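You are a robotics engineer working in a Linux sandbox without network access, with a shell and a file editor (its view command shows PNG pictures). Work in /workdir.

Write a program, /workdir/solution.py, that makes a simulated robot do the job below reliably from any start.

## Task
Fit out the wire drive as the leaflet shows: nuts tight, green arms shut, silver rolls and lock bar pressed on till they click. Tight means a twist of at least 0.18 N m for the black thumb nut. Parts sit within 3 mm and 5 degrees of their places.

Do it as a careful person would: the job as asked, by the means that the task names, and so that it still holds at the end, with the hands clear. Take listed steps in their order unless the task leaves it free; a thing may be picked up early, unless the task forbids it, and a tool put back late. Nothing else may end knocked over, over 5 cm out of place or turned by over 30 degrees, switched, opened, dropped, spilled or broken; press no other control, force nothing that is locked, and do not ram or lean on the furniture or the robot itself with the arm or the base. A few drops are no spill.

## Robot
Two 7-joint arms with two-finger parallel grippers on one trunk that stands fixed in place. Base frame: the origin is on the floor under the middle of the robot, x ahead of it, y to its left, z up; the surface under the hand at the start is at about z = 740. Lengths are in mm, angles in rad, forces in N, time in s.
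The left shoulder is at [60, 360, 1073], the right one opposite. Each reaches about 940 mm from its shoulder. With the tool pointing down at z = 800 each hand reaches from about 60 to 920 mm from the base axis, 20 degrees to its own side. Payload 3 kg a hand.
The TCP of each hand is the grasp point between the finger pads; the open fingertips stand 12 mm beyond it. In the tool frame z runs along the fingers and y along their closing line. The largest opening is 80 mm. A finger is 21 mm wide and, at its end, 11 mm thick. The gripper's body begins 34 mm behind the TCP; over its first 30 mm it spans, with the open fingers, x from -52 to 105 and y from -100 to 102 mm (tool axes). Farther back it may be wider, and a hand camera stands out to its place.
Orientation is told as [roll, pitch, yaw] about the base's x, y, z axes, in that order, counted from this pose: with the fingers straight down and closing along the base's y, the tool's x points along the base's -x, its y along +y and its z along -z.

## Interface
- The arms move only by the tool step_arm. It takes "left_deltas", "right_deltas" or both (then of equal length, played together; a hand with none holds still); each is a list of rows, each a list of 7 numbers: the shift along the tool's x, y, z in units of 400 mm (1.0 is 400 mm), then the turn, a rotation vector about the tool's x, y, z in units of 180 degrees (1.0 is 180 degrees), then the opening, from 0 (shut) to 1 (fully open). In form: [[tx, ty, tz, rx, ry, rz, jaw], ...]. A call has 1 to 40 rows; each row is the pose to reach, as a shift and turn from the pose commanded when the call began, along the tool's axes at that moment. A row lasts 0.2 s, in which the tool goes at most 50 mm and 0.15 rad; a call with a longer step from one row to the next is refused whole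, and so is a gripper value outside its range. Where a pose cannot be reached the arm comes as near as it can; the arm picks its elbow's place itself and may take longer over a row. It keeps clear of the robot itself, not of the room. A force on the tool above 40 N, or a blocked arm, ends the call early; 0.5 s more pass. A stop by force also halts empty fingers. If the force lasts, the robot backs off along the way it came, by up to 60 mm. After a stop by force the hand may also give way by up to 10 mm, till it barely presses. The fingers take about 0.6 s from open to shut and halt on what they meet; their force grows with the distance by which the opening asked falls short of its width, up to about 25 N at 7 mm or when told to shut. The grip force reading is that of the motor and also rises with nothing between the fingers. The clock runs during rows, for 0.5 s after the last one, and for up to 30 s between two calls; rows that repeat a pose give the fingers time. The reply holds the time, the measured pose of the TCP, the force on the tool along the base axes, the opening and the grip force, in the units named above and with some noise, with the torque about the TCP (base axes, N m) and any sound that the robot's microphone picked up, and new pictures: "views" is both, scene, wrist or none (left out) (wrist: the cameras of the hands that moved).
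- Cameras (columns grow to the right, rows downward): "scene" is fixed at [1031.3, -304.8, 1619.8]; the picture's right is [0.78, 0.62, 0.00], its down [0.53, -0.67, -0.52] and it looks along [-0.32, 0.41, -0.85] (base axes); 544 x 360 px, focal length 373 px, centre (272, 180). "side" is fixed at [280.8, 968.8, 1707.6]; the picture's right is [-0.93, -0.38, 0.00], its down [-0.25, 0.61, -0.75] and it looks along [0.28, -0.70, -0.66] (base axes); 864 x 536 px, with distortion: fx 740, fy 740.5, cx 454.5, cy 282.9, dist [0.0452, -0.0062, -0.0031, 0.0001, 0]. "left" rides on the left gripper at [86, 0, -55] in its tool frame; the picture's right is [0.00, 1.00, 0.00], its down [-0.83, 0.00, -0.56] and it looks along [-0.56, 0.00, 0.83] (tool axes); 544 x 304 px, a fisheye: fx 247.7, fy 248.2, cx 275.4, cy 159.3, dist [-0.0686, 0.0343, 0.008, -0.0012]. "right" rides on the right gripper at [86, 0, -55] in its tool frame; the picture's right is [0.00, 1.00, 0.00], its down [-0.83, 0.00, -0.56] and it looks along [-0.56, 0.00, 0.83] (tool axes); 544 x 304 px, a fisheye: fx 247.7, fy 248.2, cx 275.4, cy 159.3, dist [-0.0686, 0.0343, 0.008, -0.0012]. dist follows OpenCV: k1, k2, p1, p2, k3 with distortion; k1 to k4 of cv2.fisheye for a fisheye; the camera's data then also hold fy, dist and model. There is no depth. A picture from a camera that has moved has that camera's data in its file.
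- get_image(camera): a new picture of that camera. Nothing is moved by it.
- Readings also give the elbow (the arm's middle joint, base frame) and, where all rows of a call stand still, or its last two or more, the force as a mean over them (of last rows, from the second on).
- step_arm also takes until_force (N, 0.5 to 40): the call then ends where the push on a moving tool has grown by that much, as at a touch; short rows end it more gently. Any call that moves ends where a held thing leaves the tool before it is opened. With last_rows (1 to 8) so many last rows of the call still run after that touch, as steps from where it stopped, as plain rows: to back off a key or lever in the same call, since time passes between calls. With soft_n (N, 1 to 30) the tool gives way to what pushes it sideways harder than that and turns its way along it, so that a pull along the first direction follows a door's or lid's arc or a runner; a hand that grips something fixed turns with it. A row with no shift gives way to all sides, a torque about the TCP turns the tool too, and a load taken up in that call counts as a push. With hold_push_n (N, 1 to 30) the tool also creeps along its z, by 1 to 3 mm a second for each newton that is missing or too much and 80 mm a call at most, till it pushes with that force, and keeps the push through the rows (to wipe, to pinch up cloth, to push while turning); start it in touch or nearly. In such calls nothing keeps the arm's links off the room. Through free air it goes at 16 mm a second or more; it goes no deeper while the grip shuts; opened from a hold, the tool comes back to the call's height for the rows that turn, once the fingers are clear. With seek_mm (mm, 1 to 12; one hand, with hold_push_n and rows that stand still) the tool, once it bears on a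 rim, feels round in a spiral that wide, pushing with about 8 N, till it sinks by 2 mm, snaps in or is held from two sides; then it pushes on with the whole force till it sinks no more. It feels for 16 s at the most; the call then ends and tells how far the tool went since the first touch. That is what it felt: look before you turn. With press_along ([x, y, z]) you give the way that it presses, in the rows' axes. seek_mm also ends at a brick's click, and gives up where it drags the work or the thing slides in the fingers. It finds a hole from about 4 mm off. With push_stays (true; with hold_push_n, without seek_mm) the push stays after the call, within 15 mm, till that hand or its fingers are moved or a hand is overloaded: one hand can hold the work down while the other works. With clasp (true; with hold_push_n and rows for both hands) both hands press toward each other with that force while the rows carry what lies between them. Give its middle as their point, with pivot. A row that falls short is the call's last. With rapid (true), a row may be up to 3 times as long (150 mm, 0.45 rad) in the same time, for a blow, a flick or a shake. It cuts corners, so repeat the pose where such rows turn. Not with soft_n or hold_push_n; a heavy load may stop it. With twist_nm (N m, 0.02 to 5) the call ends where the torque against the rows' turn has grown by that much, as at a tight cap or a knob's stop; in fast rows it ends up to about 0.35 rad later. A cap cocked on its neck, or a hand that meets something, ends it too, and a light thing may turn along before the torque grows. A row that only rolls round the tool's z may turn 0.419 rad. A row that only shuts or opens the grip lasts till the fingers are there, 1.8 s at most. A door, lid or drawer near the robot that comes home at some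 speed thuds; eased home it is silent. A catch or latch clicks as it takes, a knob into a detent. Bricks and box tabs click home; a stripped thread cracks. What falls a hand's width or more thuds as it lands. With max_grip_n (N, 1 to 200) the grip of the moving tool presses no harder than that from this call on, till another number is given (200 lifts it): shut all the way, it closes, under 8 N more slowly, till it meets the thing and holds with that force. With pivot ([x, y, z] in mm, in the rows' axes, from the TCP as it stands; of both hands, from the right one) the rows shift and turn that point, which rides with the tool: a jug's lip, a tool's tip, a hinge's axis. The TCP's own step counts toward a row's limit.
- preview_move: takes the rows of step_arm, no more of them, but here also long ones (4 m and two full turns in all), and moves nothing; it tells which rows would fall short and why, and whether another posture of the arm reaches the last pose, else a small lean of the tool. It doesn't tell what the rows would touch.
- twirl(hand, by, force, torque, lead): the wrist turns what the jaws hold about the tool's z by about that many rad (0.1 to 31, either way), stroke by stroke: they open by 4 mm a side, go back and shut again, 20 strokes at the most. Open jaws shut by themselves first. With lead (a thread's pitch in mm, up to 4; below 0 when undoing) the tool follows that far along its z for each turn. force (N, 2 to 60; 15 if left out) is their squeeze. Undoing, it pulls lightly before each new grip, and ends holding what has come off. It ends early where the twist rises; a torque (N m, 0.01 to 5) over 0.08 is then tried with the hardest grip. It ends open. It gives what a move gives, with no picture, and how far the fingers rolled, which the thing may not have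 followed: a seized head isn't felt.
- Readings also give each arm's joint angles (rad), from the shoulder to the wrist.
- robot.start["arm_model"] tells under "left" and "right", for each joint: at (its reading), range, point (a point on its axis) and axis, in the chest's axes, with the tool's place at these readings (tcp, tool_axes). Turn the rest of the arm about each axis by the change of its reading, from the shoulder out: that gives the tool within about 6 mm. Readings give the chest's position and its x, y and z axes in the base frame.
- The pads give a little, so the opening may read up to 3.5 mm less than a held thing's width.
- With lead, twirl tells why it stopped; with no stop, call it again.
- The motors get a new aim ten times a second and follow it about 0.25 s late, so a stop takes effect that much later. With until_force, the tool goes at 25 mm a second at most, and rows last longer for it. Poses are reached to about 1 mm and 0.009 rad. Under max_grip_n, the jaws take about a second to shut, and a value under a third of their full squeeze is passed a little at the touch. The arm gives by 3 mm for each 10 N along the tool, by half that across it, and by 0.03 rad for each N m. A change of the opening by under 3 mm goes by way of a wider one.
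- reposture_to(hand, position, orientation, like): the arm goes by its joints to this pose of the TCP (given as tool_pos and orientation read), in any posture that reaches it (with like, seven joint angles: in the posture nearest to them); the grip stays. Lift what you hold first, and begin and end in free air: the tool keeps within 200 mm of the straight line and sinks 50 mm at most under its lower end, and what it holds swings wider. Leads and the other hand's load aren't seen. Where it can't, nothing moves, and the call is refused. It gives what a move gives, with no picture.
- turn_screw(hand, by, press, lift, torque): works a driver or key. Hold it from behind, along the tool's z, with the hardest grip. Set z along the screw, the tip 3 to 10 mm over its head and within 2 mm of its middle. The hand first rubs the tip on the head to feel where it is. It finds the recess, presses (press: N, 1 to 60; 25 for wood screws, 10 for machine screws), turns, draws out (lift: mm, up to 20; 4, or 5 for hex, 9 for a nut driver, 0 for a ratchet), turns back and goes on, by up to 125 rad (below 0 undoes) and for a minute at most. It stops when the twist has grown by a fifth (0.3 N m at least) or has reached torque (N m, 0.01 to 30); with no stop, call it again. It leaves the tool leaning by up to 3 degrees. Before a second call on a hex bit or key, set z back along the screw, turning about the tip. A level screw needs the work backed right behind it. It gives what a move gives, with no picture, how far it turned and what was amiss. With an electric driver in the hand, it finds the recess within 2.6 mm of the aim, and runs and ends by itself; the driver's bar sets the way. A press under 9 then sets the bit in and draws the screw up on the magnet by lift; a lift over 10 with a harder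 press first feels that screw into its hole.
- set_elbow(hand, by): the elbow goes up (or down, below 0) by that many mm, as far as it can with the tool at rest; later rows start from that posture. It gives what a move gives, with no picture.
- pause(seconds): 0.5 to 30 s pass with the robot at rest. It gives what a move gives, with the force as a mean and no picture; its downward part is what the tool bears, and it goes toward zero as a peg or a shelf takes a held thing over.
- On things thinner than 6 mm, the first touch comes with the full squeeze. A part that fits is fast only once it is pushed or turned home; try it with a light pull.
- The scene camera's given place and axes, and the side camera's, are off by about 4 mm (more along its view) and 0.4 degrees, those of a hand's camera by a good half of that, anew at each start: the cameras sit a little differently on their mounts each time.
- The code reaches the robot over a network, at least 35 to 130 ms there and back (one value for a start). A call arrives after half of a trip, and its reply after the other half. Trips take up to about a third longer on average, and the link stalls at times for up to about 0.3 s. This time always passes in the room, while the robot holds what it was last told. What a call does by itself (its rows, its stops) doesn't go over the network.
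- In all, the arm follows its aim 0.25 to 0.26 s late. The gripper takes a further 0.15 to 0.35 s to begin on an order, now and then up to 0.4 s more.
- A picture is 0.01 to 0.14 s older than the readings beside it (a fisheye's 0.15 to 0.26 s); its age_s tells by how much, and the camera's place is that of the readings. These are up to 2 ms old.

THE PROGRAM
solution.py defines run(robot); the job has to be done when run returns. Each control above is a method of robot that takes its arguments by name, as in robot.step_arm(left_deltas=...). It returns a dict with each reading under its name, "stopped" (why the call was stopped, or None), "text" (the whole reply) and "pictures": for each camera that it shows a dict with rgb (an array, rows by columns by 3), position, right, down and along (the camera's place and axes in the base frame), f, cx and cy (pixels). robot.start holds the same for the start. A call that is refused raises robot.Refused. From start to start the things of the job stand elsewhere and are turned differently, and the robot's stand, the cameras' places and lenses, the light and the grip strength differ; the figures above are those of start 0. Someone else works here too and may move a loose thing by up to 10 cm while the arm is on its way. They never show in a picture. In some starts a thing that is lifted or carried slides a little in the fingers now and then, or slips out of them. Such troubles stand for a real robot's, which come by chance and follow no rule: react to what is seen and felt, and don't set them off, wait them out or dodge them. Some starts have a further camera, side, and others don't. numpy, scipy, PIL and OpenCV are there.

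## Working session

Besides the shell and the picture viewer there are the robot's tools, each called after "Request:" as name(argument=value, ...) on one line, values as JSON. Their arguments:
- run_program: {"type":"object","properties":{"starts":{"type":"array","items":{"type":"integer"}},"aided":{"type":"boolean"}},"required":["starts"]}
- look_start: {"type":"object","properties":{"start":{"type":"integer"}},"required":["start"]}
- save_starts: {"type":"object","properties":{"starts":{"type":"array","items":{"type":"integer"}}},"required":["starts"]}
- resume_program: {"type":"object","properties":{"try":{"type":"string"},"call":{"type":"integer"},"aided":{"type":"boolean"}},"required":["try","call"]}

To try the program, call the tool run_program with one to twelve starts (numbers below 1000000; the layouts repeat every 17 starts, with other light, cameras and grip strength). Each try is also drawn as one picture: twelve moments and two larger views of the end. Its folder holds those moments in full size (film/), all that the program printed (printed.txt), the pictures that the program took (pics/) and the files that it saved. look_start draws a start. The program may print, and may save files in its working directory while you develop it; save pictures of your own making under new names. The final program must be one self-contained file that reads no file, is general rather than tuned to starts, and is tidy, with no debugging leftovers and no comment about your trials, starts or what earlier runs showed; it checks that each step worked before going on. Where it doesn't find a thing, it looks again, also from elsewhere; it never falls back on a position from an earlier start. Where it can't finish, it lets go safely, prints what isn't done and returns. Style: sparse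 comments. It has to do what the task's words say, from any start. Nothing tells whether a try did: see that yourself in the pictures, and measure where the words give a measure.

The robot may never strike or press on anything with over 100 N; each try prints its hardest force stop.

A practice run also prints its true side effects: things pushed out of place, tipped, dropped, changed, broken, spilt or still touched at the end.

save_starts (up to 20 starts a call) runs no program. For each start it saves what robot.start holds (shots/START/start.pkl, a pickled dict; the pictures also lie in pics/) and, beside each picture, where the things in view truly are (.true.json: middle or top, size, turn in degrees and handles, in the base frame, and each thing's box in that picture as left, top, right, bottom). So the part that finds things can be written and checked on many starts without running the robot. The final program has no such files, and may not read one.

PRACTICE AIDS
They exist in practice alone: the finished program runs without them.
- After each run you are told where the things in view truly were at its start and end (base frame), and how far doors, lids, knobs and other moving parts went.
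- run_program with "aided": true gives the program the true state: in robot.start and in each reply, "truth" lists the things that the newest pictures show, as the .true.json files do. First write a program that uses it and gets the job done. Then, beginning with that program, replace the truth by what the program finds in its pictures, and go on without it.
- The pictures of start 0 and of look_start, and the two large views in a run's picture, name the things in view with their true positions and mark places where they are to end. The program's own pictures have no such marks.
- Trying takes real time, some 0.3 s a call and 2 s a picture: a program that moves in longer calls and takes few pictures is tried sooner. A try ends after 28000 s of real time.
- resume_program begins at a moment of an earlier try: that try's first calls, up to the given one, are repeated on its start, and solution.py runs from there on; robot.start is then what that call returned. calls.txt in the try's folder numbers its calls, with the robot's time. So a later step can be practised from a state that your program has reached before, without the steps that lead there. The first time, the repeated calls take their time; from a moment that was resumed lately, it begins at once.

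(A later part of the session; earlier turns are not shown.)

```bash
cd /workdir && cat dev.py mk.sh mke.sh base_exp.py rp.py
```

```text
# ======== development harness ========
import pickle, time, traceback
np.set_printoptions(precision=1, suppress=True, linewidth=220)
NAMES = {'gold drive roll': GOLD, 'black thumb nut': NUT, 'blue wire guide': BLUE, 'yellow wire guide': YELLOW, 'white wire guide': WHITE, 'silver pressure roll': SILVER, 'red lock bar': BAR}
_SKIP = ('time_s', 'left_', 'right_', 'chest', 'left joints', 'right joints', 'stops so far', 'stopped in')
LOG = []; CTX = ['']; JOB = []; LINES = []
import builtins, io
def print(*a, **k):
    b = io.StringIO(); builtins.print(*a, file=b); LINES.append(b.getvalue())
    if str(a[0]).startswith(('Not ', 'Traceback', '!!')): builtins.print(*a)
import inspect, copy
def _where():
    return '>'.join(f.function for f in inspect.stack()[::-1] if f.function not in ('run', '_run', 'do', 'play', '_where', 'call', 'wrapped', '<module>', '<listcomp>') and f.filename == __file__)
def _things(o):
    t = o.get('truth') or []
    return t['things'] if isinstance(t, dict) else t
class Spy:
    def __init__(s, r): s.r = r; s.start = r.start; s.Refused = r.Refused; s.n = 0
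    def __getattr__(s, name):
        def call(**kw):
            o = getattr(s.r, name)(**kw); s.n += 1
            h = 'right' if 'right_deltas' in kw or kw.get('hand') == 'right' else 'left'
            w = _where()
            opt = {k: v for k, v in kw.items() if 'deltas' not in k and k != 'hand'}
            if h + '_tool_pos' in o:
                print(f"#{s.n} {o['time_s']:.0f} {h[0]} {w} {opt or ''} p{o[h+'_tool_pos']} o{o[h+'_orientation']} j{o[h+'_opening']} F{o[h+'_wrist_force']}", (o['stopped'] or '')[:110], [l[:150] for l in o['text'].split('\n') if not l.startswith(_SKIP)] or '')
            if o.get('pictures') and h in o['pictures']:
                job = JOB[0]; hand = getattr(job, h); r, p, y = o[h + '_orientation']
                tool = frame(*o[h + '_tool_pos'], y, p, r) @ TOOL_DOWN
                sc = job.scene
                LOG.append(dict(n=s.n, where=w, hand=h, pic=o['pictures'][h], tool=tool, opening=o[h + '_opening'], truth=_things(o), mount=hand.camera.mount, tint=hand.camera.bench_tint,
                                load=hand.load and (hand.load.kind.name, hand.load.pose), drive=sc.drive, arms=dict(sc.arm_angles), fitted=[q.label for q in sc.fitted], ctx=CTX[0]))
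                if hand.load:
                    est = (tool @ hand.load.pose)[:3, 3]
                    for t in _things(o):
                        if NAMES.get(t['name']) is hand.load.kind and length(est - t['centre']) < 25:
                            d = tool[:3, :3].T @ (t['centre'] - est)
                            print('   HELD', t['name'], 'off(tool)', d, 'tilt', t['tilt'], 'SLID' if length(d) > 2.2 or t['tilt'] > 2 else '')
            if JOB and getattr(JOB[0], h).load and o.get('stopped') and 'force' not in o['stopped'] and 'twist' not in o['stopped'] and 'sank' not in o['stopped'] and name == 'step_arm':
                print('   EVENT', o['stopped'], [(t['name'], t['centre'], t.get('yaw'), t.get('tilt')) for t in _things(s.r.get_image(camera='scene')) if NAMES.get(t['name']) is getattr(JOB[0], h).load.kind])
            return o
        return call
def _wrap(cls, name, after):
    f = getattr(cls, name)
    def wrapped(self, *a, **k):
        r = f(self, *a, **k); after(self, r, *a); return r
    setattr(cls, name, wrapped)
def _noted(sc, found, view):
    T = [t for e in LOG if np.allclose(e['tool'], view.tool) for t in e['truth']]
    out = []
    for p in found:
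        c = [t for t in T if NAMES.get(t['name']) is p.kind and length(p.centre - t['centre']) < 15]
        out.append(f"{p.kind.name.split()[0]} {p.centre[:2]} s{p.score:.2f}" + ((f" e{p.centre[:2] - c[0]['centre'][:2]}" + ('' if p.kind.round else f" {np.degrees(wrap(heading(p.pose[:3,0])-np.radians(c[0]['yaw']),PI)):.0f}d")) if c else ' ?' if T else ''))
    print('   SAW', ' | '.join(out))
_wrap(Scene, 'note', _noted)
_wrap(Scene, 'fit_drive', lambda sc, r, views, *a: print('   DRIVE', np.round(sc.drive[:3, 3], 2).tolist(), round(heading(sc.drive[:3, 0]), 4), {k: round(float(np.degrees(v)), 1) for k, v in sc.arm_angles.items()}, 'share %.2f' % r, 'mount', np.round(views[0].camera.mount[:3, 3], 2).tolist()))
_fit = Job.fit
def fit(self, seat):
    CTX[0] = seat.label; print('== FIT', seat.label); return _fit(self, seat)
Job.fit = fit
_init = Job.__init__
def _ji(self, robot): _init(self, robot); JOB.append(self)
Job.__init__ = _ji
_run = run
def run(robot):
    t0 = time.time()
    try: _run(Spy(robot))
    except Exception: print(traceback.format_exc()[-1500:]); builtins.print(traceback.format_exc()[-500:])
    pickle.dump(LOG, open('log.pkl', 'wb'))
    open('log.txt', 'w').write(''.join(LINES))
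    builtins.print('cpu', round(time.process_time()), 'wall', round(time.time() - t0), 'pics', len(LOG))
#!/bin/sh
# mk.sh [final]
cd /workdir
cat src/*.py > solution.py
[ "$1" = final ] || cat dev.py >> solution.py
python3 -m py_compile solution.py && wc -l solution.py
#!/bin/sh
cd /workdir; ./mk.sh; cat base_exp.py ${1:-exp.py} >> solution.py; python3 -m py_compile solution.py

def true_scene(self, leaflet):
    sc = self.scene; sc.drive = frame(760.2, 50.05, 779.8); sc.bench = 739.8
    sc.loose = [Part(NAMES[t['name']], frame(*t['centre'], np.radians(t['yaw']))) for t in _things(self.robot.start) if t['name'] in NAMES]
    x, y, yaw = leaflet
    sc.leaflet = [([block(96 + 0.05 * z, 0, 193 - 0.7 * z, 420, z, z + 12) for z in range(0, 265, 12)], frame(x, y, 740, np.radians(yaw + 90)) @ frame(-96))]
    sc.free[125:280, 150:500] = True
def preview(hand, stances):
    rows = []
    prev = hand.stance; path = []
    for st in stances:
        n = int(np.ceil(max(length(st[3:] - prev[3:]) / 0.5, 1)))
        path += list(np.linspace(prev, st, n + 1)[1:]); prev = st
    for st in path:
        step = inverse(hand.aim) @ tool_frame(st)
        rows.append(np.r_[step[:3, 3] / 400, rotation_vector(step) / PI, 1].tolist())
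    o = hand.robot.r.preview_move(**{hand.name + '_deltas': rows})
    return o, len(rows)
import sys,pickle,json,glob,time
exec(''.join(open(f).read() for f in sorted(glob.glob('/workdir/src/*.py'))))
np.set_printoptions(precision=2,suppress=True,linewidth=200)
NAMES={'gold drive roll':GOLD,'black thumb nut':NUT,'blue wire guide':BLUE,'yellow wire guide':YELLOW,'white wire guide':WHITE,'silver pressure roll':SILVER,'red lock bar':BAR}
KN={k.name:k for k in KINDS}
SEATN={s.label:s for s in GOLD_SEATS+NUT_SEATS+GUIDE_SEATS+SILVER_SEATS+[BAR_SEAT]}
def rundir(r): return r if isinstance(r,str) and '/' in r else glob.glob(f'/workdir/runs/{r}')[0] if isinstance(r,str) else glob.glob(f'/workdir/runs/*_start{r}')[-1]
def rundirs(*p): return sorted(d for q in p for d in glob.glob(f'/workdir/runs/{q}_*'))
class Run:
    def __init__(s,r):
        s.dir=rundir(r);s.log=pickle.load(open(s.dir+'/log.pkl','rb'));s.by={e['n']:e for e in s.log};s.cam={}
        for e in s.log:
            if e['hand'] not in s.cam: s.cam[e['hand']]=Camera(e['pic'],e['tool'])
            if e['tint'] is not None: s.cam[e['hand']].bench_tint=e['tint']
            s.cam[e['hand']].mount=e['mount']
    def view(s,n):
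        e=s.by[n];return View(s.cam[e['hand']],e['pic']['rgb'],e['tool'],e['opening'])
    def scene(s,n):
        e=s.by[n];sc=Scene(740);sc.drive=s.log[-1]['drive'];sc.bench=sc.drive[2,3]-40;sc.arm_angles=dict(e['arms'])
        for l in e['fitted']: sc.fitted[SEATN[l]]=Part(SEATN[l].kind,sc.seat_pose(SEATN[l]))
        return sc
def masks_img(view):
    m=view.colours();im=np.zeros(view.image.shape,np.uint8)
    for k,c in dict(bench=(90,130,170),red=(255,0,0),blue=(0,0,255),green=(0,200,0),dark=(110,40,110),pale=(255,255,255),gold=(255,160,0),yellow=(255,255,0)).items(): im[m[k]]=c
    return im
def overlay(view,bodies,z=3,gamma=.75,others=()):
    im=cv2.resize((255*(view.image/255)**gamma).astype(np.uint8),None,fx=z,fy=z,interpolation=cv2.INTER_CUBIC)
    for shapes,pose in bodies:
        for sh in shapes:
            if not sh.edges: continue
            P=apply(pose,sh.edge_points(apply(inverse(pose),view.eye),1.5)[:,:3])
            if not len(P): continue
            for u in (view.project(P[~hidden(P,view.eye,list(bodies)+list(others))])+.5)*z-.5: cv2.circle(im,tuple(int(a*16) for a in u),10,(255,0,255),-1,cv2.LINE_AA,4)
    return im
def crop(im,uv,h,z=1):
    u,v=(np.array(uv)*z).astype(int);h=h*z;im=cv2.copyMakeBorder(im,2*h,2*h,2*h,2*h,0);u=np.clip(u,-h,im.shape[1]-3*h);v=np.clip(v,-h,im.shape[0]-3*h)
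    return im[v+h:v+3*h,u+h:u+3*h].copy()
def label(im,t): cv2.putText(im,str(t),(2,13),0,.45,(0,255,0),1);return im
def sheet(ims,cols,name='a'):
    ims=list(ims);ims+=[ims[0]*0]*(-len(ims)%cols)
    cv2.imwrite(f'/workdir/v/{name}.png',np.ascontiguousarray(np.vstack([np.hstack(ims[i:i+cols]) for i in range(0,len(ims),cols)])[...,::-1]))
class FakeRobot:
    def __init__(s,start=0): s.start=pickle.load(open(f'/workdir/shots/{start}/start.pkl','rb'))
def truth_parts(R):
    T={}
    for e in R.log:
        for t in e['truth']:
            if t['name'] in NAMES: T[tuple(np.round(t['centre']))]=t
    return [Part(NAMES[t['name']],frame(*t['centre'],np.radians(t['yaw']))) for t in T.values()]
def job_from(R,upto=14):
    job=Job(FakeRobot());sc=job.scene=R.scene(R.log[0]['n']);fp=sc.find_parts;sc.find_parts=lambda *a:[]
    for e in R.log:
        if e['n']<upto: sc.note(R.view(e['n']))
    sc.find_parts=fp;sc.loose=truth_parts(R);return job
def map_img(job,part=None,stances=(),z=3):
    sc=job.scene;h=sc.heights()[0]-sc.bench
    im=cv2.applyColorMap(np.clip(h*2.5,0,255).astype(np.uint8),cv2.COLORMAP_VIRIDIS)[...,::-1].copy();im[sc.free&(h<1)]=(90,90,120)
    im=cv2.resize(im,None,fx=z,fy=z,interpolation=0)
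    for st,op in stances:
        for P,c in ((finger_points(op),(255,0,0)),(BODY_POINTS,(255,255,255))):
            for q in ((apply(tool_frame(st),P)[:,:2]-MAP_ORIGIN)/CELL+.5)*z: cv2.circle(im,(int(q[1]),int(q[0])),1,c,-1)
    return im[110*z:340*z,170*z:500*z][::-1,::-1].copy()
```

```bash
cd /workdir && ls runs | tail -20 && ls runs/020_start27 runs/020_start27/film && grep -n -B3 -A25 "EVENT" runs/020_start27/log.txt | cut -c1-260 | head -80
```

```text
017_start17
017_start20
017_start22
017_start23
017_start25
017_start26
017_start27
017_start28
017_start29
017_start30
017_start32
017_start33
018_start30
019_start30
020_start17
020_start22
020_start24
020_start27
020_start30
020_start33
runs/020_start27:
calls.txt
film
film.png
log.pkl
log.txt
pics
printed.txt
solution.py

runs/020_start27/film:
00_0s.png
01_12s.png
02_49s.png
03_66s.png
04_80s.png
05_105s.png
06_118s.png
07_152s.png
08_286s.png
09_391s.png
10_456s.png
11_496s.png
94-#66 402 l fit>fit>fetch>pick>move {'until_force': 6} p[802.8, 262.5, 758.7] o[0.0, 0.003, -0.703] j43.3 F[0.7, 0.5, 0.4]  
95-#67 404 l fit>fit>fetch>pick>set_jaw>stay {'views': 'wrist'} p[802.8, 262.6, 758.7] o[0.0, 0.003, -0.697] j26.9 F[-0.4, 0.0, 1.2]  
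96-#68 407 l fit>fit>insert>go>travel>move {'views': 'wrist'} p[708.6, 42.2, 851.4] o[-0.002, -0.002, -0.771] j0.1 F[-0.4, -1.1, -0.9] stopped in row 13 (left hand): the held thing left the tool; the commanded pose is now the measured one ['heard: thud']
97:   EVENT stopped in row 13 (left hand): the held thing left the tool; the commanded pose is now the measured one [('black thumb nut', [769.0, 231.0, 752.0], 99.0, 180), ('black thumb nut', [694.0, 86.0, 810.0], -79.0, 0)]
98-#69 410 l fit>fit>fetch>search>look_from>go>travel>move {'views': 'wrist'} p[630.5, 301.4, 939.0] o[-0.002, 0.004, 0.002] j0.1 F[0.0, -0.6, -0.4]  
99-   SAW yellow [733.4 332.2] s0.94 e[-0.6  0.2] 3d | blue [811.8 399.9] s0.90 e[-1.2 -0.1] -5d
100-#70 413 l fit>fit>fetch>search>look_from>go>travel>move {'views': 'wrist'} p[769.8, 301.5, 939.0] o[0.002, -0.002, 0.002] j0.1 F[0.1, 0.0, 0.0]  
101-   SAW white [849.4 278.9] s0.96 e[ 0.4 -0.1] 0d | blue [813.1 400.6] s0.90 e[0.1 0.6] -2d | yellow [734.  332.3] s0.84 e[0.  0.3] -1d | yellow [769.4 232.3] s0.68 ?
102-#71 418 l fit>fit>fetch>search>look_from>go>park>travel>move  p[429.9, 519.6, 998.3] o[0.0, -0.003, 0.002] j0.1 F[0.3, -1.0, -0.1]  
103-#72 421 r fit>fit>fetch>search>look_from>go>travel>move {'views': 'wrist'} p[629.9, -149.7, 939.5] o[0.002, 0.0, 0.002] j80.1 F[-0.1, -0.3, -0.3]  
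104-   SAW silver [ 660.6 -278.4] s0.97 e[-0.4  0.6] | silver [ 621.4 -127.6] s0.93 e[-0.6  0.4]
105-#73 425 r fit>fit>fetch>search>look_from>go>travel>move {'views': 'wrist'} p[759.7, -150.1, 939.7] o[0.002, 0.0, 0.002] j80.1 F[-0.5, 0.6, 0.1]  
106-   SAW lock [ 898.5 -192.8] s0.95 e[0.5 0.2] 1d
107-#74 428 r fit>fit>fetch>search>look_from>go>travel>move {'views': 'wrist'} p[761.5, -319.6, 939.1] o[0.002, 0.0, 0.002] j80.1 F[-0.2, 0.4, 0.2]  
108-   SAW lock [ 896.7 -193. ] s0.91 e[-1.3  0. ] 0d
109-#75 431 r fit>fit>fetch>search>look_from>go>travel>move {'views': 'wrist'} p[630.6, -320.0, 938.0] o[0.002, 0.0, 0.002] j80.1 F[0.2, 0.3, -0.3]  
110-   SAW silver [ 620.8 -128.3] s0.97 e[-1.2 -0.3] | silver [ 659.9 -279.4] s0.95 e[-1.1 -0.4]
111-#76 436 r fit>fit>fetch>search>look_from>go>park>travel>move  p[429.7, -520.0, 998.4] o[0.002, 0.0, 0.002] j80.1 F[0.1, 0.2, -0.2]  
112-#77 439 l fit>fit>fetch>search>look_from>go>travel>move {'views': 'wrist'} p[530.4, 80.5, 938.5] o[0.002, -0.002, 0.002] j0.1 F[0.2, -0.1, 0.5]  
113-   SAW silver [ 622.3 -127.5] s0.94 e[0.3 0.5]
114-#78 444 l fit>fit>fetch>search>look_from>go>travel>move {'views': 'wrist'} p[630.2, 469.8, 937.7] o[-0.002, 0.0, 0.0] j0.1 F[0.4, -0.1, -0.8]  
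115-   SAW yellow [733.6 333. ] s0.90 e[-0.4  1. ] -3d | blue [812.4 400.5] s0.89 e[-0.6  0.5] 4d | white [834.4 288.1] s0.69 ?
116-#79 448 l fit>fit>fetch>search>look_from>go>travel>move {'views': 'wrist'} p[768.9, 470.2, 938.3] o[-0.002, 0.0, 0.0] j0.1 F[-0.6, 0.0, -0.1]  
117-   SAW yellow [734.5 332.3] s0.97 e[0.5 0.3] 3d | blue [813.5 400.1] s0.95 e[0.5 0.1] -1d | white [850.1 278.7] s0.91 e[ 1.1 -0.3] 1d
118-#80 453 l fit>fit>fetch>search>look_from>go>travel>move {'views': 'wrist'} p[639.4, 310.1, 928.7] o[0.003, -0.004, -1.562] j0.1 F[-0.9, -0.1, -0.8]  
119-   SAW yellow [733.6 332.9] s0.91 e[-0.4  0.9] -1d | blue [812.8 401. ] s0.89 e[-0.2  1. ] -4d | white [847.9 280.4] s0.77 e[-1.1  1.4] 13d
120-#81 456 l fit>fit>fetch>search>look_from>go>travel>move {'views': 'wrist'} p[779.6, 309.9, 928.3] o[-0.001, 0.002, -1.572] j0.1 F[0.3, 0.3, -0.3]  
121-   SAW white [848.9 279. ] s0.94 e[-0.1 -0. ] 2d | yellow [733.6 332.5] s0.81 e[-0.4  0.5] -3d | yellow [767.9 233.9] s0.69 ?
122-#82 461 l fit>fit>fetch>search>look_from>go>park>travel>move  p[430.3, 519.7, 998.9] o[0.0, 0.0, -0.002] j0.1 F[-0.2, -0.2, -0.2]  
```

View /workdir/start0/pics/000_scene.png

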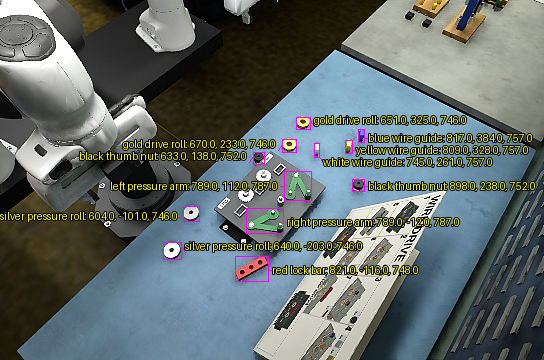

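View /workdir/start0/pics/000_side.png

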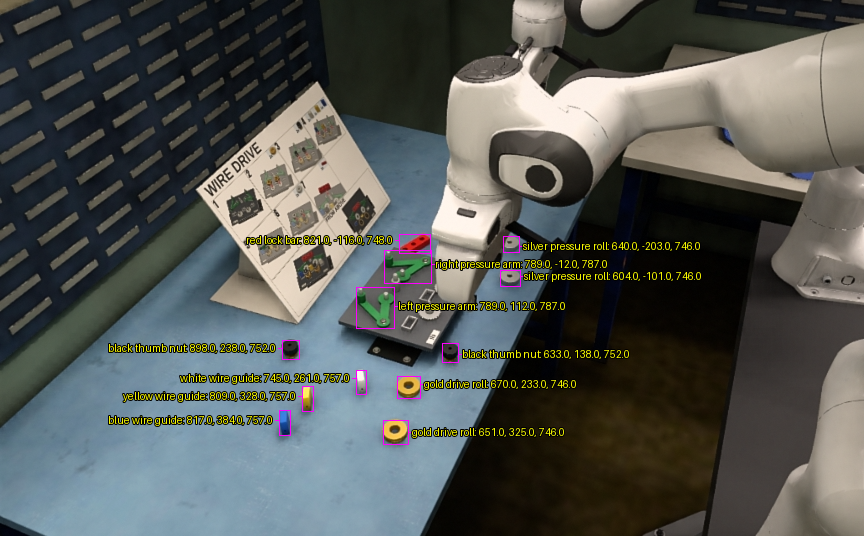

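```bash
cd /workdir && for s in 17 24; do echo == $s; grep -E "FIT|insert>(move|press)|DEPTH|HELD|twirl|tighten" runs/020_start$s/log.txt | sed -e 's/fit>fit>//' -e "s/the commanded pose is now the measured one//" | cut -c1-230; done | head -150
```

```text
== 17
== FIT left gold roll
   HELD gold drive roll off(tool) [-0.1 -0.  -0.4] tilt 0 
#21 95 l insert>move {'until_force': 4} p[694.4, 85.5, 799.8] o[-0.002, 0.003, -1.311] j38.6 F[0.5, 0.0, 0.8] stopped in row 14 (left hand): the force on the tool changed by as much as was asked; the commanded pose now l 
#22 96 l insert>press>stay {'hold_push_n': 6} p[694.6, 85.4, 799.8] o[0.0, 0.002, -1.311] j38.6 F[-2.8, 1.0, 6.8]  
#23 97 l insert>press>rise>move  p[694.2, 85.6, 799.8] o[0.0, 0.003, -1.311] j38.6 F[1.7, 1.2, 0.4]  
   DEPTH left gold roll [-0.4 -0.   0.1] False
== FIT right gold roll
   HELD gold drive roll off(tool) [-0.4  0.6 -0.2] tilt 0 
#32 117 l insert>move {'until_force': 4} p[694.5, 12.3, 799.4] o[0.002, -0.002, -1.571] j38.3 F[0.6, -0.1, -0.1] stopped in row 14 (left hand): the force on the tool changed by as much as was asked; the commanded pose now l 
#33 118 l insert>press>stay {'hold_push_n': 6} p[694.6, 12.3, 799.4] o[0.002, 0.0, -1.571] j38.3 F[-2.5, 1.6, 5.8]  
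#34 119 l insert>press>rise>move  p[695.0, 12.5, 799.4] o[0.002, 0.0, -1.571] j38.3 F[-1.4, 0.4, 2.2]  
   DEPTH right gold roll [ 0.4  0.1 -0.2] False
== FIT left thumb nut
   HELD black thumb nut off(tool) [-0.7 -0.5 -0.1] tilt 0 
   HELD black thumb nut off(tool) [ 0.1  0.1 -0.6] tilt 0 
#52 160 l insert>move {'until_force': 4} p[693.5, 86.5, 829.8] o[0.0, 0.002, -0.787] j27.0 F[-0.4, 0.5, -0.9] stopped in row 6 (left hand): the force on the tool changed by as much as was asked; the commanded pose now li 
#53 162 l insert>press>stay {'hold_push_n': 4} p[694.0, 86.5, 829.7] o[0.0, 0.002, -0.787] j27.0 F[-1.7, 0.9, 4.3]  
#54 162 l insert>press>rise>move  p[693.9, 86.6, 829.6] o[0.0, 0.002, -0.787] j27.0 F[-1.1, 0.5, 2.9]  
#55 180 l insert>press>stay {'hold_push_n': 8, 'seek_mm': 4} p[693.5, 87.0, 823.8] o[-0.004, -0.016, -0.784] j27.0 F[0.2, 1.6, 10.4]  ['the left tool went since the first touch: [0.0, 0.0, -0.4]']
#56 181 l insert>press>rise>move  p[693.5, 87.0, 823.8] o[-0.004, -0.016, -0.784] j27.0 F[2.8, -0.5, 5.2]  
#57 182 l insert>press>stay {'hold_push_n': 4} p[693.5, 87.0, 823.8] o[-0.004, -0.016, -0.784] j27.0 F[2.9, -0.7, 4.4]  
#58 183 l insert>press>rise>move  p[693.5, 87.0, 823.8] o[-0.004, -0.016, -0.784] j27.0 F[2.9, -0.8, 2.8]  
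   DEPTH left thumb nut [-0.1  0.1 -0.6] False
#59 247 l tighten {'by': 31, 'force': 15, 'torque': 0.27, 'lead': 1.0} p[694.4, 86.2, 821.2] o[0.011, 0.007, 2.004] j42.0 F[-0.7, -0.5, -0.2]  ['fingers rolled: 19.199', 'strokes: 7']
#60 248 l tighten>move  p[694.0, 86.2, 821.0] o[0.002, 0.005, 2.004] j42.0 F[-0.3, -0.3, -0.5]  
#61 310 l tighten {'by': 31, 'force': 15, 'torque': 0.27, 'lead': 1.0} p[694.5, 86.0, 818.8] o[0.002, -0.005, 2.168] j42.0 F[0.4, -0.4, 0.4]  ['fingers rolled: 15.533', 'strokes: 6']
#62 311 l tighten>move  p[693.8, 85.4, 818.6] o[0.002, -0.005, 2.168] j42.0 F[-0.6, -0.4, -0.5]  
#63 349 l tighten {'by': 31, 'force': 15, 'torque': 0.27, 'lead': 1.0} p[693.4, 85.2, 819.6] o[0.0, 0.0, -2.628] j42.1 F[-0.5, 0.5, -0.1] the twist at the wrist rose to the torque asked for ['fingers rolled: 4.747', 'strokes: 4', 
== FIT right thumb nut
   HELD black thumb nut off(tool) [ 0.3 -0.2 -0.2] tilt 0 
   HELD black thumb nut off(tool) [-0.   0.3  0.1] tilt 0 
#80 387 l insert>move {'until_force': 4} p[696.2, 13.0, 831.0] o[-0.004, 0.0, -1.304] j27.0 F[0.2, -0.6, 1.2] stopped in row 5 (left hand): the force on the tool changed by as much as was asked; the commanded pose now li 
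#81 389 l insert>press>stay {'hold_push_n': 4} p[696.4, 12.9, 830.9] o[-0.002, 0.0, -1.304] j27.0 F[-1.8, 1.5, 4.3]  
#82 389 l insert>press>rise>move  p[696.5, 12.9, 830.9] o[-0.002, 0.0, -1.304] j27.0 F[-0.9, -0.6, 2.5]  
#83 393 l insert>press>stay {'hold_push_n': 8, 'seek_mm': 4} p[694.6, 13.4, 824.4] o[-0.002, -0.003, -1.311] j27.0 F[0.8, 0.7, 0.4] stopped in row 4 (left hand): it sank and bears again, or is held from two sides; the commanded po
#84 394 l insert>press>rise>move  p[694.7, 13.4, 824.4] o[-0.002, -0.003, -1.311] j27.0 F[-0.6, 0.2, 0.7]  
#85 395 l insert>press>stay {'hold_push_n': 4} p[694.6, 13.5, 824.4] o[0.0, -0.003, -1.311] j27.0 F[0.6, -0.9, 3.3]  
#86 396 l insert>press>rise>move  p[694.6, 13.4, 824.4] o[0.0, -0.003, -1.311] j27.0 F[1.3, 1.5, 2.4]  
   DEPTH right thumb nut [-0.2  0.4 -0.3] False
#87 461 l tighten {'by': 31, 'force': 15, 'torque': 0.27, 'lead': 1.0} p[694.3, 14.5, 821.9] o[-0.01, -0.009, 1.991] j42.2 F[0.2, -0.3, 0.2]  ['fingers rolled: 18.675', 'strokes: 7']
#88 462 l tighten>move  p[694.3, 14.5, 821.9] o[-0.004, 0.002, 1.991] j42.2 F[-0.4, 0.4, 0.3]  
#89 524 l tighten {'by': 31, 'force': 15, 'torque': 0.27, 'lead': 1.0} p[694.5, 13.9, 819.2] o[-0.005, -0.003, 2.161] j42.2 F[-0.8, -0.1, -0.4]  ['fingers rolled: 15.533', 'strokes: 6']
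#90 525 l tighten>move  p[694.4, 13.8, 818.9] o[0.003, 0.002, 2.161] j42.2 F[0.2, -0.4, -1.2]  
#91 575 l tighten {'by': 31, 'force': 15, 'torque': 0.27, 'lead': 1.0} p[694.3, 14.6, 820.0] o[0.0, -0.003, -1.216] j42.3 F[-0.6, -0.5, 0.1] the twist at the wrist rose to the torque asked for ['fingers rolled: 7.557', 'strokes: 5
== FIT blue guide
   HELD blue wire guide off(tool) [ 0.5  0.3 -0.5] tilt 0 
#100 593 l insert>move {'until_force': 4} p[716.0, 128.0, 814.6] o[-0.003, 0.0, -1.569] j11.2 F[-1.0, 0.2, 0.5] stopped in row 6 (left hand): the force on the tool changed by as much as was asked; the commanded pose now li 
#101 594 l insert>press>stay {'hold_push_n': 4} p[716.0, 128.2, 814.3] o[-0.003, 0.0, -1.569] j11.2 F[-1.5, 2.3, 4.6]  
#102 595 l insert>press>rise>move  p[715.9, 128.3, 814.2] o[-0.003, 0.0, -1.569] j11.2 F[-0.9, 0.9, 1.6]  
#103 598 l insert>press>stay {'hold_push_n': 8, 'seek_mm': 4} p[715.3, 128.7, 807.5] o[-0.002, 0.005, -1.571] j11.2 F[-0.3, 1.4, 1.7] stopped in row 4 (left hand): it sank and bears again, or is held from two sides; the commanded 
#104 599 l insert>press>rise>move  p[715.3, 128.7, 807.5] o[-0.002, 0.005, -1.571] j11.2 F[-0.7, 1.0, 0.4]  
#105 600 l insert>press>stay {'hold_push_n': 6} p[715.4, 128.7, 807.4] o[-0.002, 0.005, -1.571] j11.2 F[-2.1, 1.3, 6.1]  
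#106 601 l insert>press>rise>move  p[715.3, 128.7, 807.4] o[0.002, 0.005, -1.571] j11.2 F[0.8, 1.2, 3.8]  
   DEPTH blue guide [ 0.4 -0.4 -0.4] False
== FIT white guide
   HELD white wire guide off(tool) [-0.4  0.1 -0.2] tilt 1 
#115 620 l insert>move {'until_force': 4} p[715.7, -28.1, 813.3] o[0.0, -0.004, -1.567] j11.3 F[-0.9, 0.3, 0.0] stopped in row 6 (left hand): the force on the tool changed by as much as was asked; the commanded pose now li 
#116 621 l insert>press>stay {'hold_push_n': 4} p[715.7, -28.1, 813.2] o[0.0, -0.004, -1.567] j11.3 F[-2.2, 2.2, 4.3]  
#117 622 l insert>press>rise>move  p[715.7, -28.0, 813.2] o[-0.002, -0.004, -1.567] j11.3 F[-2.8, 0.9, 2.5]  
#118 624 l insert>press>stay {'hold_push_n': 8, 'seek_mm': 4} p[715.3, -27.6, 807.1] o[0.011, 0.0, -1.574] j11.3 F[-0.2, -0.2, 0.8] stopped in row 4 (left hand): it sank and bears again, or is held from two sides; the commanded po
#119 625 l insert>press>rise>move  p[715.3, -27.7, 807.1] o[0.011, 0.0, -1.574] j11.3 F[0.0, 0.4, 0.5]  
#120 627 l insert>press>stay {'hold_push_n': 6} p[715.4, -27.9, 807.0] o[0.011, 0.0, -1.572] j11.3 F[-2.3, 1.7, 5.2]  
#121 627 l insert>press>rise>move  p[715.4, -28.1, 807.0] o[0.009, 0.002, -1.572] j11.3 F[-4.7, 2.5, 4.7]  
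   DEPTH white guide [ 0.4  0.2 -0.2] False
== FIT yellow guide
   HELD yellow wire guide off(tool) [ 0.8 -0.4 -0.7] tilt 1 
#130 646 l insert>move {'until_force': 4} p[716.0, 49.1, 814.9] o[0.0, 0.0, -1.567] j11.1 F[-0.7, 0.3, 1.1] stopped in row 6 (left hand): the force on the tool changed by as much as was asked; the commanded pose now li 
#131 648 l insert>press>stay {'hold_push_n': 4} p[715.6, 48.8, 811.8] o[-0.002, -0.001, -1.569] j11.1 F[-2.3, -1.2, -0.3]  
#132 649 l insert>press>rise>move  p[715.6, 48.8, 811.8] o[-0.002, -0.001, -1.569] j11.1 F[-2.8, 0.0, 0.4]  
#133 655 l insert>press>stay {'hold_push_n': 8, 'seek_mm': 4} p[714.2, 48.6, 808.4] o[0.016, 0.0, -1.564] j11.1 F[-0.1, -0.8, 0.3] stopped in row 4 (left hand): it sank and bears again, or is held from two sides; the commanded pos
#134 656 l insert>press>rise>move  p[714.2, 48.6, 808.4] o[0.016, 0.0, -1.564] j11.1 F[0.1, -0.2, 1.0]  
#135 658 l insert>press>stay {'hold_push_n': 6} p[714.4, 48.5, 808.2] o[0.018, -0.002, -1.564] j11.1 F[-0.1, -0.1, 5.2]  
#136 658 l insert>press>rise>move  p[714.2, 48.7, 808.3] o[0.018, -0.002, -1.564] j11.1 F[0.9, -0.8, 3.6]  
   DEPTH yellow guide [-0.8 -0.2 -0.1] False
== FIT left silver roll
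   HELD silver pressure roll off(tool) [-0.2 -0.2 -0.5] tilt 0 
#157 711 l insert>move {'until_force': 4} p[736.1, 86.4, 811.0] o[-0.002, 0.0, 0.007] j38.4 F[-0.4, 0.0, -1.4] stopped in row 6 (left hand): the force on the tool changed by as much as was asked; the commanded pose now li 
#158 713 l insert>press>stay {'hold_push_n': 4} p[735.9, 86.4, 806.1] o[-0.002, 0.0, 0.007] j38.4 F[0.4, -0.3, -1.7]  
#159 713 l insert>press>rise>move  p[735.6, 86.4, 806.0] o[-0.003, 0.0, 0.007] j38.4 F[1.5, -2.0, -0.6]  
#160 716 l insert>press>stay {'hold_push_n': 12, 'seek_mm': 4} p[735.6, 85.8, 800.9] o[0.002, 0.005, 0.012] j38.4 F[-0.6, -0.4, 0.3] stopped in row 4 (left hand): it sank and bears again, or is held from two sides; the commanded p
#161 716 l insert>press>rise>move  p[735.6, 85.8, 800.9] o[0.002, 0.003, 0.012] j38.4 F[1.3, 0.0, -2.0]  
#162 718 l insert>press>stay {'hold_push_n': 12} p[736.1, 85.6, 800.9] o[0.0, 0.0, 0.019] j38.4 F[-5.0, 2.0, 11.4]  
#163 718 l insert>press>rise>move  p[735.9, 85.7, 800.9] o[0.0, 0.0, 0.016] j38.4 F[-2.9, 0.3, 6.8]  
   DEPTH left silver roll [ 0.1 -0.3  0.3] True
== FIT right silver roll
   HELD silver pressure roll off(tool) [-0.6 -0.1 -0. ] tilt 0 
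   HELD silver pressure roll off(tool) [-0.1 -0.2 -0.6] tilt 0 
#182 764 l insert>move {'until_force': 4} p[736.2, 13.8, 810.4] o[0.003, 0.002, 0.003] j38.9 F[-0.4, 0.9, 0.6] stopped in row 5 (left hand): the force on the tool changed by as much as was asked; the commanded pose now li 
#183 765 l insert>press>stay {'hold_push_n': 4} p[736.6, 13.8, 810.4] o[0.005, 0.002, 0.003] j38.9 F[-4.4, 3.4, 2.9]  
#184 766 l insert>press>rise>move  p[736.6, 13.9, 810.4] o[0.005, 0.002, 0.003] j38.9 F[-4.2, 2.7, 2.1]  
#185 768 l insert>press>stay {'hold_push_n': 12, 'seek_mm': 4} p[736.4, 14.5, 800.1] o[-0.003, -0.013, 0.003] j38.9 F[-0.3, 0.5, -0.2] stopped in row 4 (left hand): it sank and bears again, or is held from two sides; the commanded
#186 769 l insert>press>rise>move  p[736.4, 14.5, 800.1] o[-0.003, -0.013, 0.003] j38.9 F[0.6, -0.5, 0.5]  
#187 770 l insert>press>stay {'hold_push_n': 12} p[737.5, 14.7, 799.7] o[-0.004, -0.016, 0.002] j38.6 F[-4.3, 2.8, 11.0]  
#188 771 l insert>press>rise>move  p[737.5, 14.7, 799.7] o[-0.004, -0.018, 0.002] j38.6 F[0.4, -0.7, 6.0]  
   DEPTH right silver roll [ 1.9  0.9 -0.4] True
== FIT lock bar
   HELD red lock bar off(tool) [ 0.4 -0.4 -1.1] tilt 1 
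   HELD red lock bar off(tool) [-0.1  0.2 -0.6] tilt 0 
#207 818 l insert>move {'until_force': 4} p[779.1, 50.2, 818.1] o[-0.002, 0.002, -1.571] j21.6 F[-2.6, 3.0, -0.4] stopped in row 9 (left hand): the force on the tool changed by as much as was asked; the commanded pose now li ['hea
#208 819 l insert>press>stay {'hold_push_n': 12} p[779.1, 50.2, 818.1] o[-0.002, 0.0, -1.571] j21.6 F[-7.4, 3.0, 12.2]  
#209 820 l insert>press>rise>move  p[779.1, 50.2, 818.1] o[-0.002, 0.0, -1.571] j21.6 F[-5.0, 1.9, 6.9]  
   DEPTH lock bar [0.3 0.1 0.2] True
== 24
== FIT left gold roll
   HELD gold drive roll off(tool) [0.7 0.  0.1] tilt 0 
#21 94 l insert>move {'until_force': 4} p[695.1, 85.0, 801.1] o[0.0, 0.0, -1.302] j38.2 F[-0.4, 0.1, -0.2] stopped in row 14 (left hand): the force on the tool changed by as much as was asked; the commanded pose now l 
#22 96 l insert>press>stay {'hold_push_n': 6} p[695.2, 84.9, 801.0] o[0.003, 0.0, -1.302] j38.2 F[-2.7, 1.9, 6.2]  
#23 96 l insert>press>rise>move  p[695.0, 85.2, 801.0] o[0.002, 0.0, -1.302] j38.2 F[-0.8, 0.3, 2.6]  
   DEPTH left gold roll [ 0.2  0.1 -0.5] False
== FIT right gold roll
   HELD gold drive roll off(tool) [ 0.2 -0.3 -0. ] tilt 0 
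#32 117 l insert>move {'until_force': 4} p[694.9, 14.2, 800.6] o[-0.002, 0.0, -1.564] j38.7 F[0.5, 0.9, 0.6] stopped in row 14 (left hand): the force on the tool changed by as much as was asked; the commanded pose now l 
#33 119 l insert>press>stay {'hold_push_n': 6} p[694.9, 14.1, 800.6] o[-0.002, 0.0, -1.564] j38.7 F[-1.5, 1.2, 5.7]  
#34 120 l insert>press>rise>move  p[694.9, 14.1, 800.6] o[-0.002, 0.0, -1.564] j38.7 F[-1.1, 0.4, 3.1]  
   DEPTH right gold roll [ 0.1 -0.2 -0.3] False
== FIT left thumb nut
   HELD black thumb nut off(tool) [ 0.2  0.  -0. ] tilt 0 
#43 137 l insert>move {'until_force': 4} p[694.8, 85.3, 827.4] o[0.0, -0.004, -1.049] j26.9 F[0.3, 0.2, -0.8] stopped in row 7 (left hand): the force on the tool changed by as much as was asked; the commanded pose now li 
#44 139 l insert>press>stay {'hold_push_n': 4} p[695.0, 85.0, 824.6] o[0.004, -0.009, -1.049] j26.9 F[3.0, -1.9, 1.2]  
#45 140 l insert>press>rise>move  p[695.0, 85.0, 824.6] o[0.004, -0.007, -1.049] j26.9 F[3.1, -2.3, 1.9]  
#46 141 l insert>press>stay {'hold_push_n': 4} p[694.9, 85.0, 824.6] o[0.004, -0.007, -1.049] j26.9 F[3.7, -1.4, 3.7]  
#47 142 l insert>press>rise>move  p[695.0, 85.0, 824.6] o[0.004, -0.007, -1.049] j26.9 F[2.5, -1.5, 2.4]  
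   DEPTH left thumb nut [-0.  -0.3  0.3] False
#48 208 l tighten {'by': 31, 'force': 15, 'torque': 0.27, 'lead': 1.0} p[694.3, 85.9, 821.2] o[-0.002, 0.011, 2.072] j42.1 F[0.8, 0.6, 0.2]  ['fingers rolled: 18.85', 'strokes: 7']
#49 209 l tighten>move  p[694.1, 85.8, 821.0] o[0.005, 0.0, 2.072] j42.1 F[-0.6, -0.1, -0.1]  
#50 274 l tighten {'by': 31, 'force': 15, 'torque': 0.27, 'lead': 1.0} p[694.4, 86.3, 820.7] o[-0.007, -0.002, 2.052] j42.1 F[-1.2, 0.0, -0.5]  ['fingers rolled: 15.708', 'strokes: 6']
#51 275 l tighten>move  p[694.1, 86.6, 820.7] o[0.004, 0.005, 2.052] j42.1 F[0.4, 0.6, 0.6]  
#52 312 l tighten {'by': 31, 'force': 15, 'torque': 0.27, 'lead': 1.0} p[694.6, 85.4, 820.3] o[0.0, 0.002, -1.379] j42.9 F[0.3, -0.2, -0.9] the twist at the wrist rose to the torque asked for ['fingers rolled: 3.334', 'strokes: 4'
== FIT right thumb nut
   HELD black thumb nut off(tool) [-0.3 -0.5 -0.1] tilt 0 
#61 332 l insert>move {'until_force': 4} p[694.2, 14.4, 823.9] o[-0.002, 0.0, -0.78] j26.7 F[-0.4, 0.8, -0.2] stopped in row 7 (left hand): the force on the tool changed by as much as was asked; the commanded pose now li 
#62 333 l insert>press>stay {'hold_push_n': 4} p[694.2, 14.4, 823.9] o[-0.002, -0.002, -0.78] j26.7 F[-1.0, 0.7, 4.3]  
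#63 334 l insert>press>rise>move  p[694.2, 14.4, 823.9] o[-0.004, -0.002, -0.78] j26.7 F[-0.2, 0.3, 2.0]  
   DEPTH right thumb nut [-0.5  0.3 -0.1] False
#64 401 l tighten {'by': 31, 'force': 15, 'torque': 0.27, 'lead': 1.0} p[694.6, 13.9, 821.6] o[-0.012, 0.003, 1.981] j42.1 F[-0.1, -0.5, -0.6]  ['fingers rolled: 19.199', 'strokes: 7']
#65 401 l tighten>move  p[694.5, 13.9, 821.5] o[0.004, 0.0, 1.981] j42.1 F[0.0, -0.5, 0.5]  
#66 467 l tighten {'by': 31, 'force': 15, 'torque': 0.27, 'lead': 1.0} p[694.1, 14.3, 819.4] o[-0.003, 0.002, 2.143] j42.3 F[0.2, 0.8, -0.2]  ['fingers rolled: 15.533', 'strokes: 6']
#67 467 l tighten>move  p[694.1, 14.3, 819.4] o[-0.003, 0.002, 2.143] j42.3 F[-0.2, 0.0, 0.0]  
#68 494 l tighten {'by': 31, 'force': 15, 'torque': 0.27, 'lead': 1.0} p[694.2, 14.1, 818.9] o[0.002, 0.005, 2.974] j41.8 F[0.7, -0.1, -0.2] the twist at the wrist rose to the torque asked for ['fingers rolled: 2.443', 'strokes: 3
== FIT blue guide
   HELD blue wire guide off(tool) [-0.4  0.3 -1. ] tilt 1 
#77 514 l insert>move {'until_force': 4} p[715.0, 127.6, 814.3] o[0.003, 0.0, -1.564] j10.9 F[-0.9, 0.0, 0.1] stopped in row 6 (left hand): the force on the tool changed by as much as was asked; the commanded pose now li 
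#78 515 l insert>press>stay {'hold_push_n': 4} p[715.1, 127.5, 808.4] o[0.003, 0.002, -1.564] j10.9 F[-0.6, 0.9, 1.8]  
#79 516 l insert>press>rise>move  p[715.2, 127.5, 808.4] o[0.0, 0.0, -1.566] j10.9 F[-2.5, -0.4, 1.5]  
#80 517 l insert>press>stay {'hold_push_n': 6} p[715.3, 127.4, 808.3] o[0.0, 0.002, -1.566] j10.9 F[-6.2, 0.8, 6.7]  
#81 518 l insert>press>rise>move  p[715.2, 127.5, 808.4] o[0.002, 0.002, -1.564] j10.9 F[-1.4, 0.4, 3.0]  
   DEPTH blue guide [ 0.3 -0.3 -0.6] False
== FIT white guide
   HELD white wire guide off(tool) [ 0.9  0.  -0. ] tilt 1 
```

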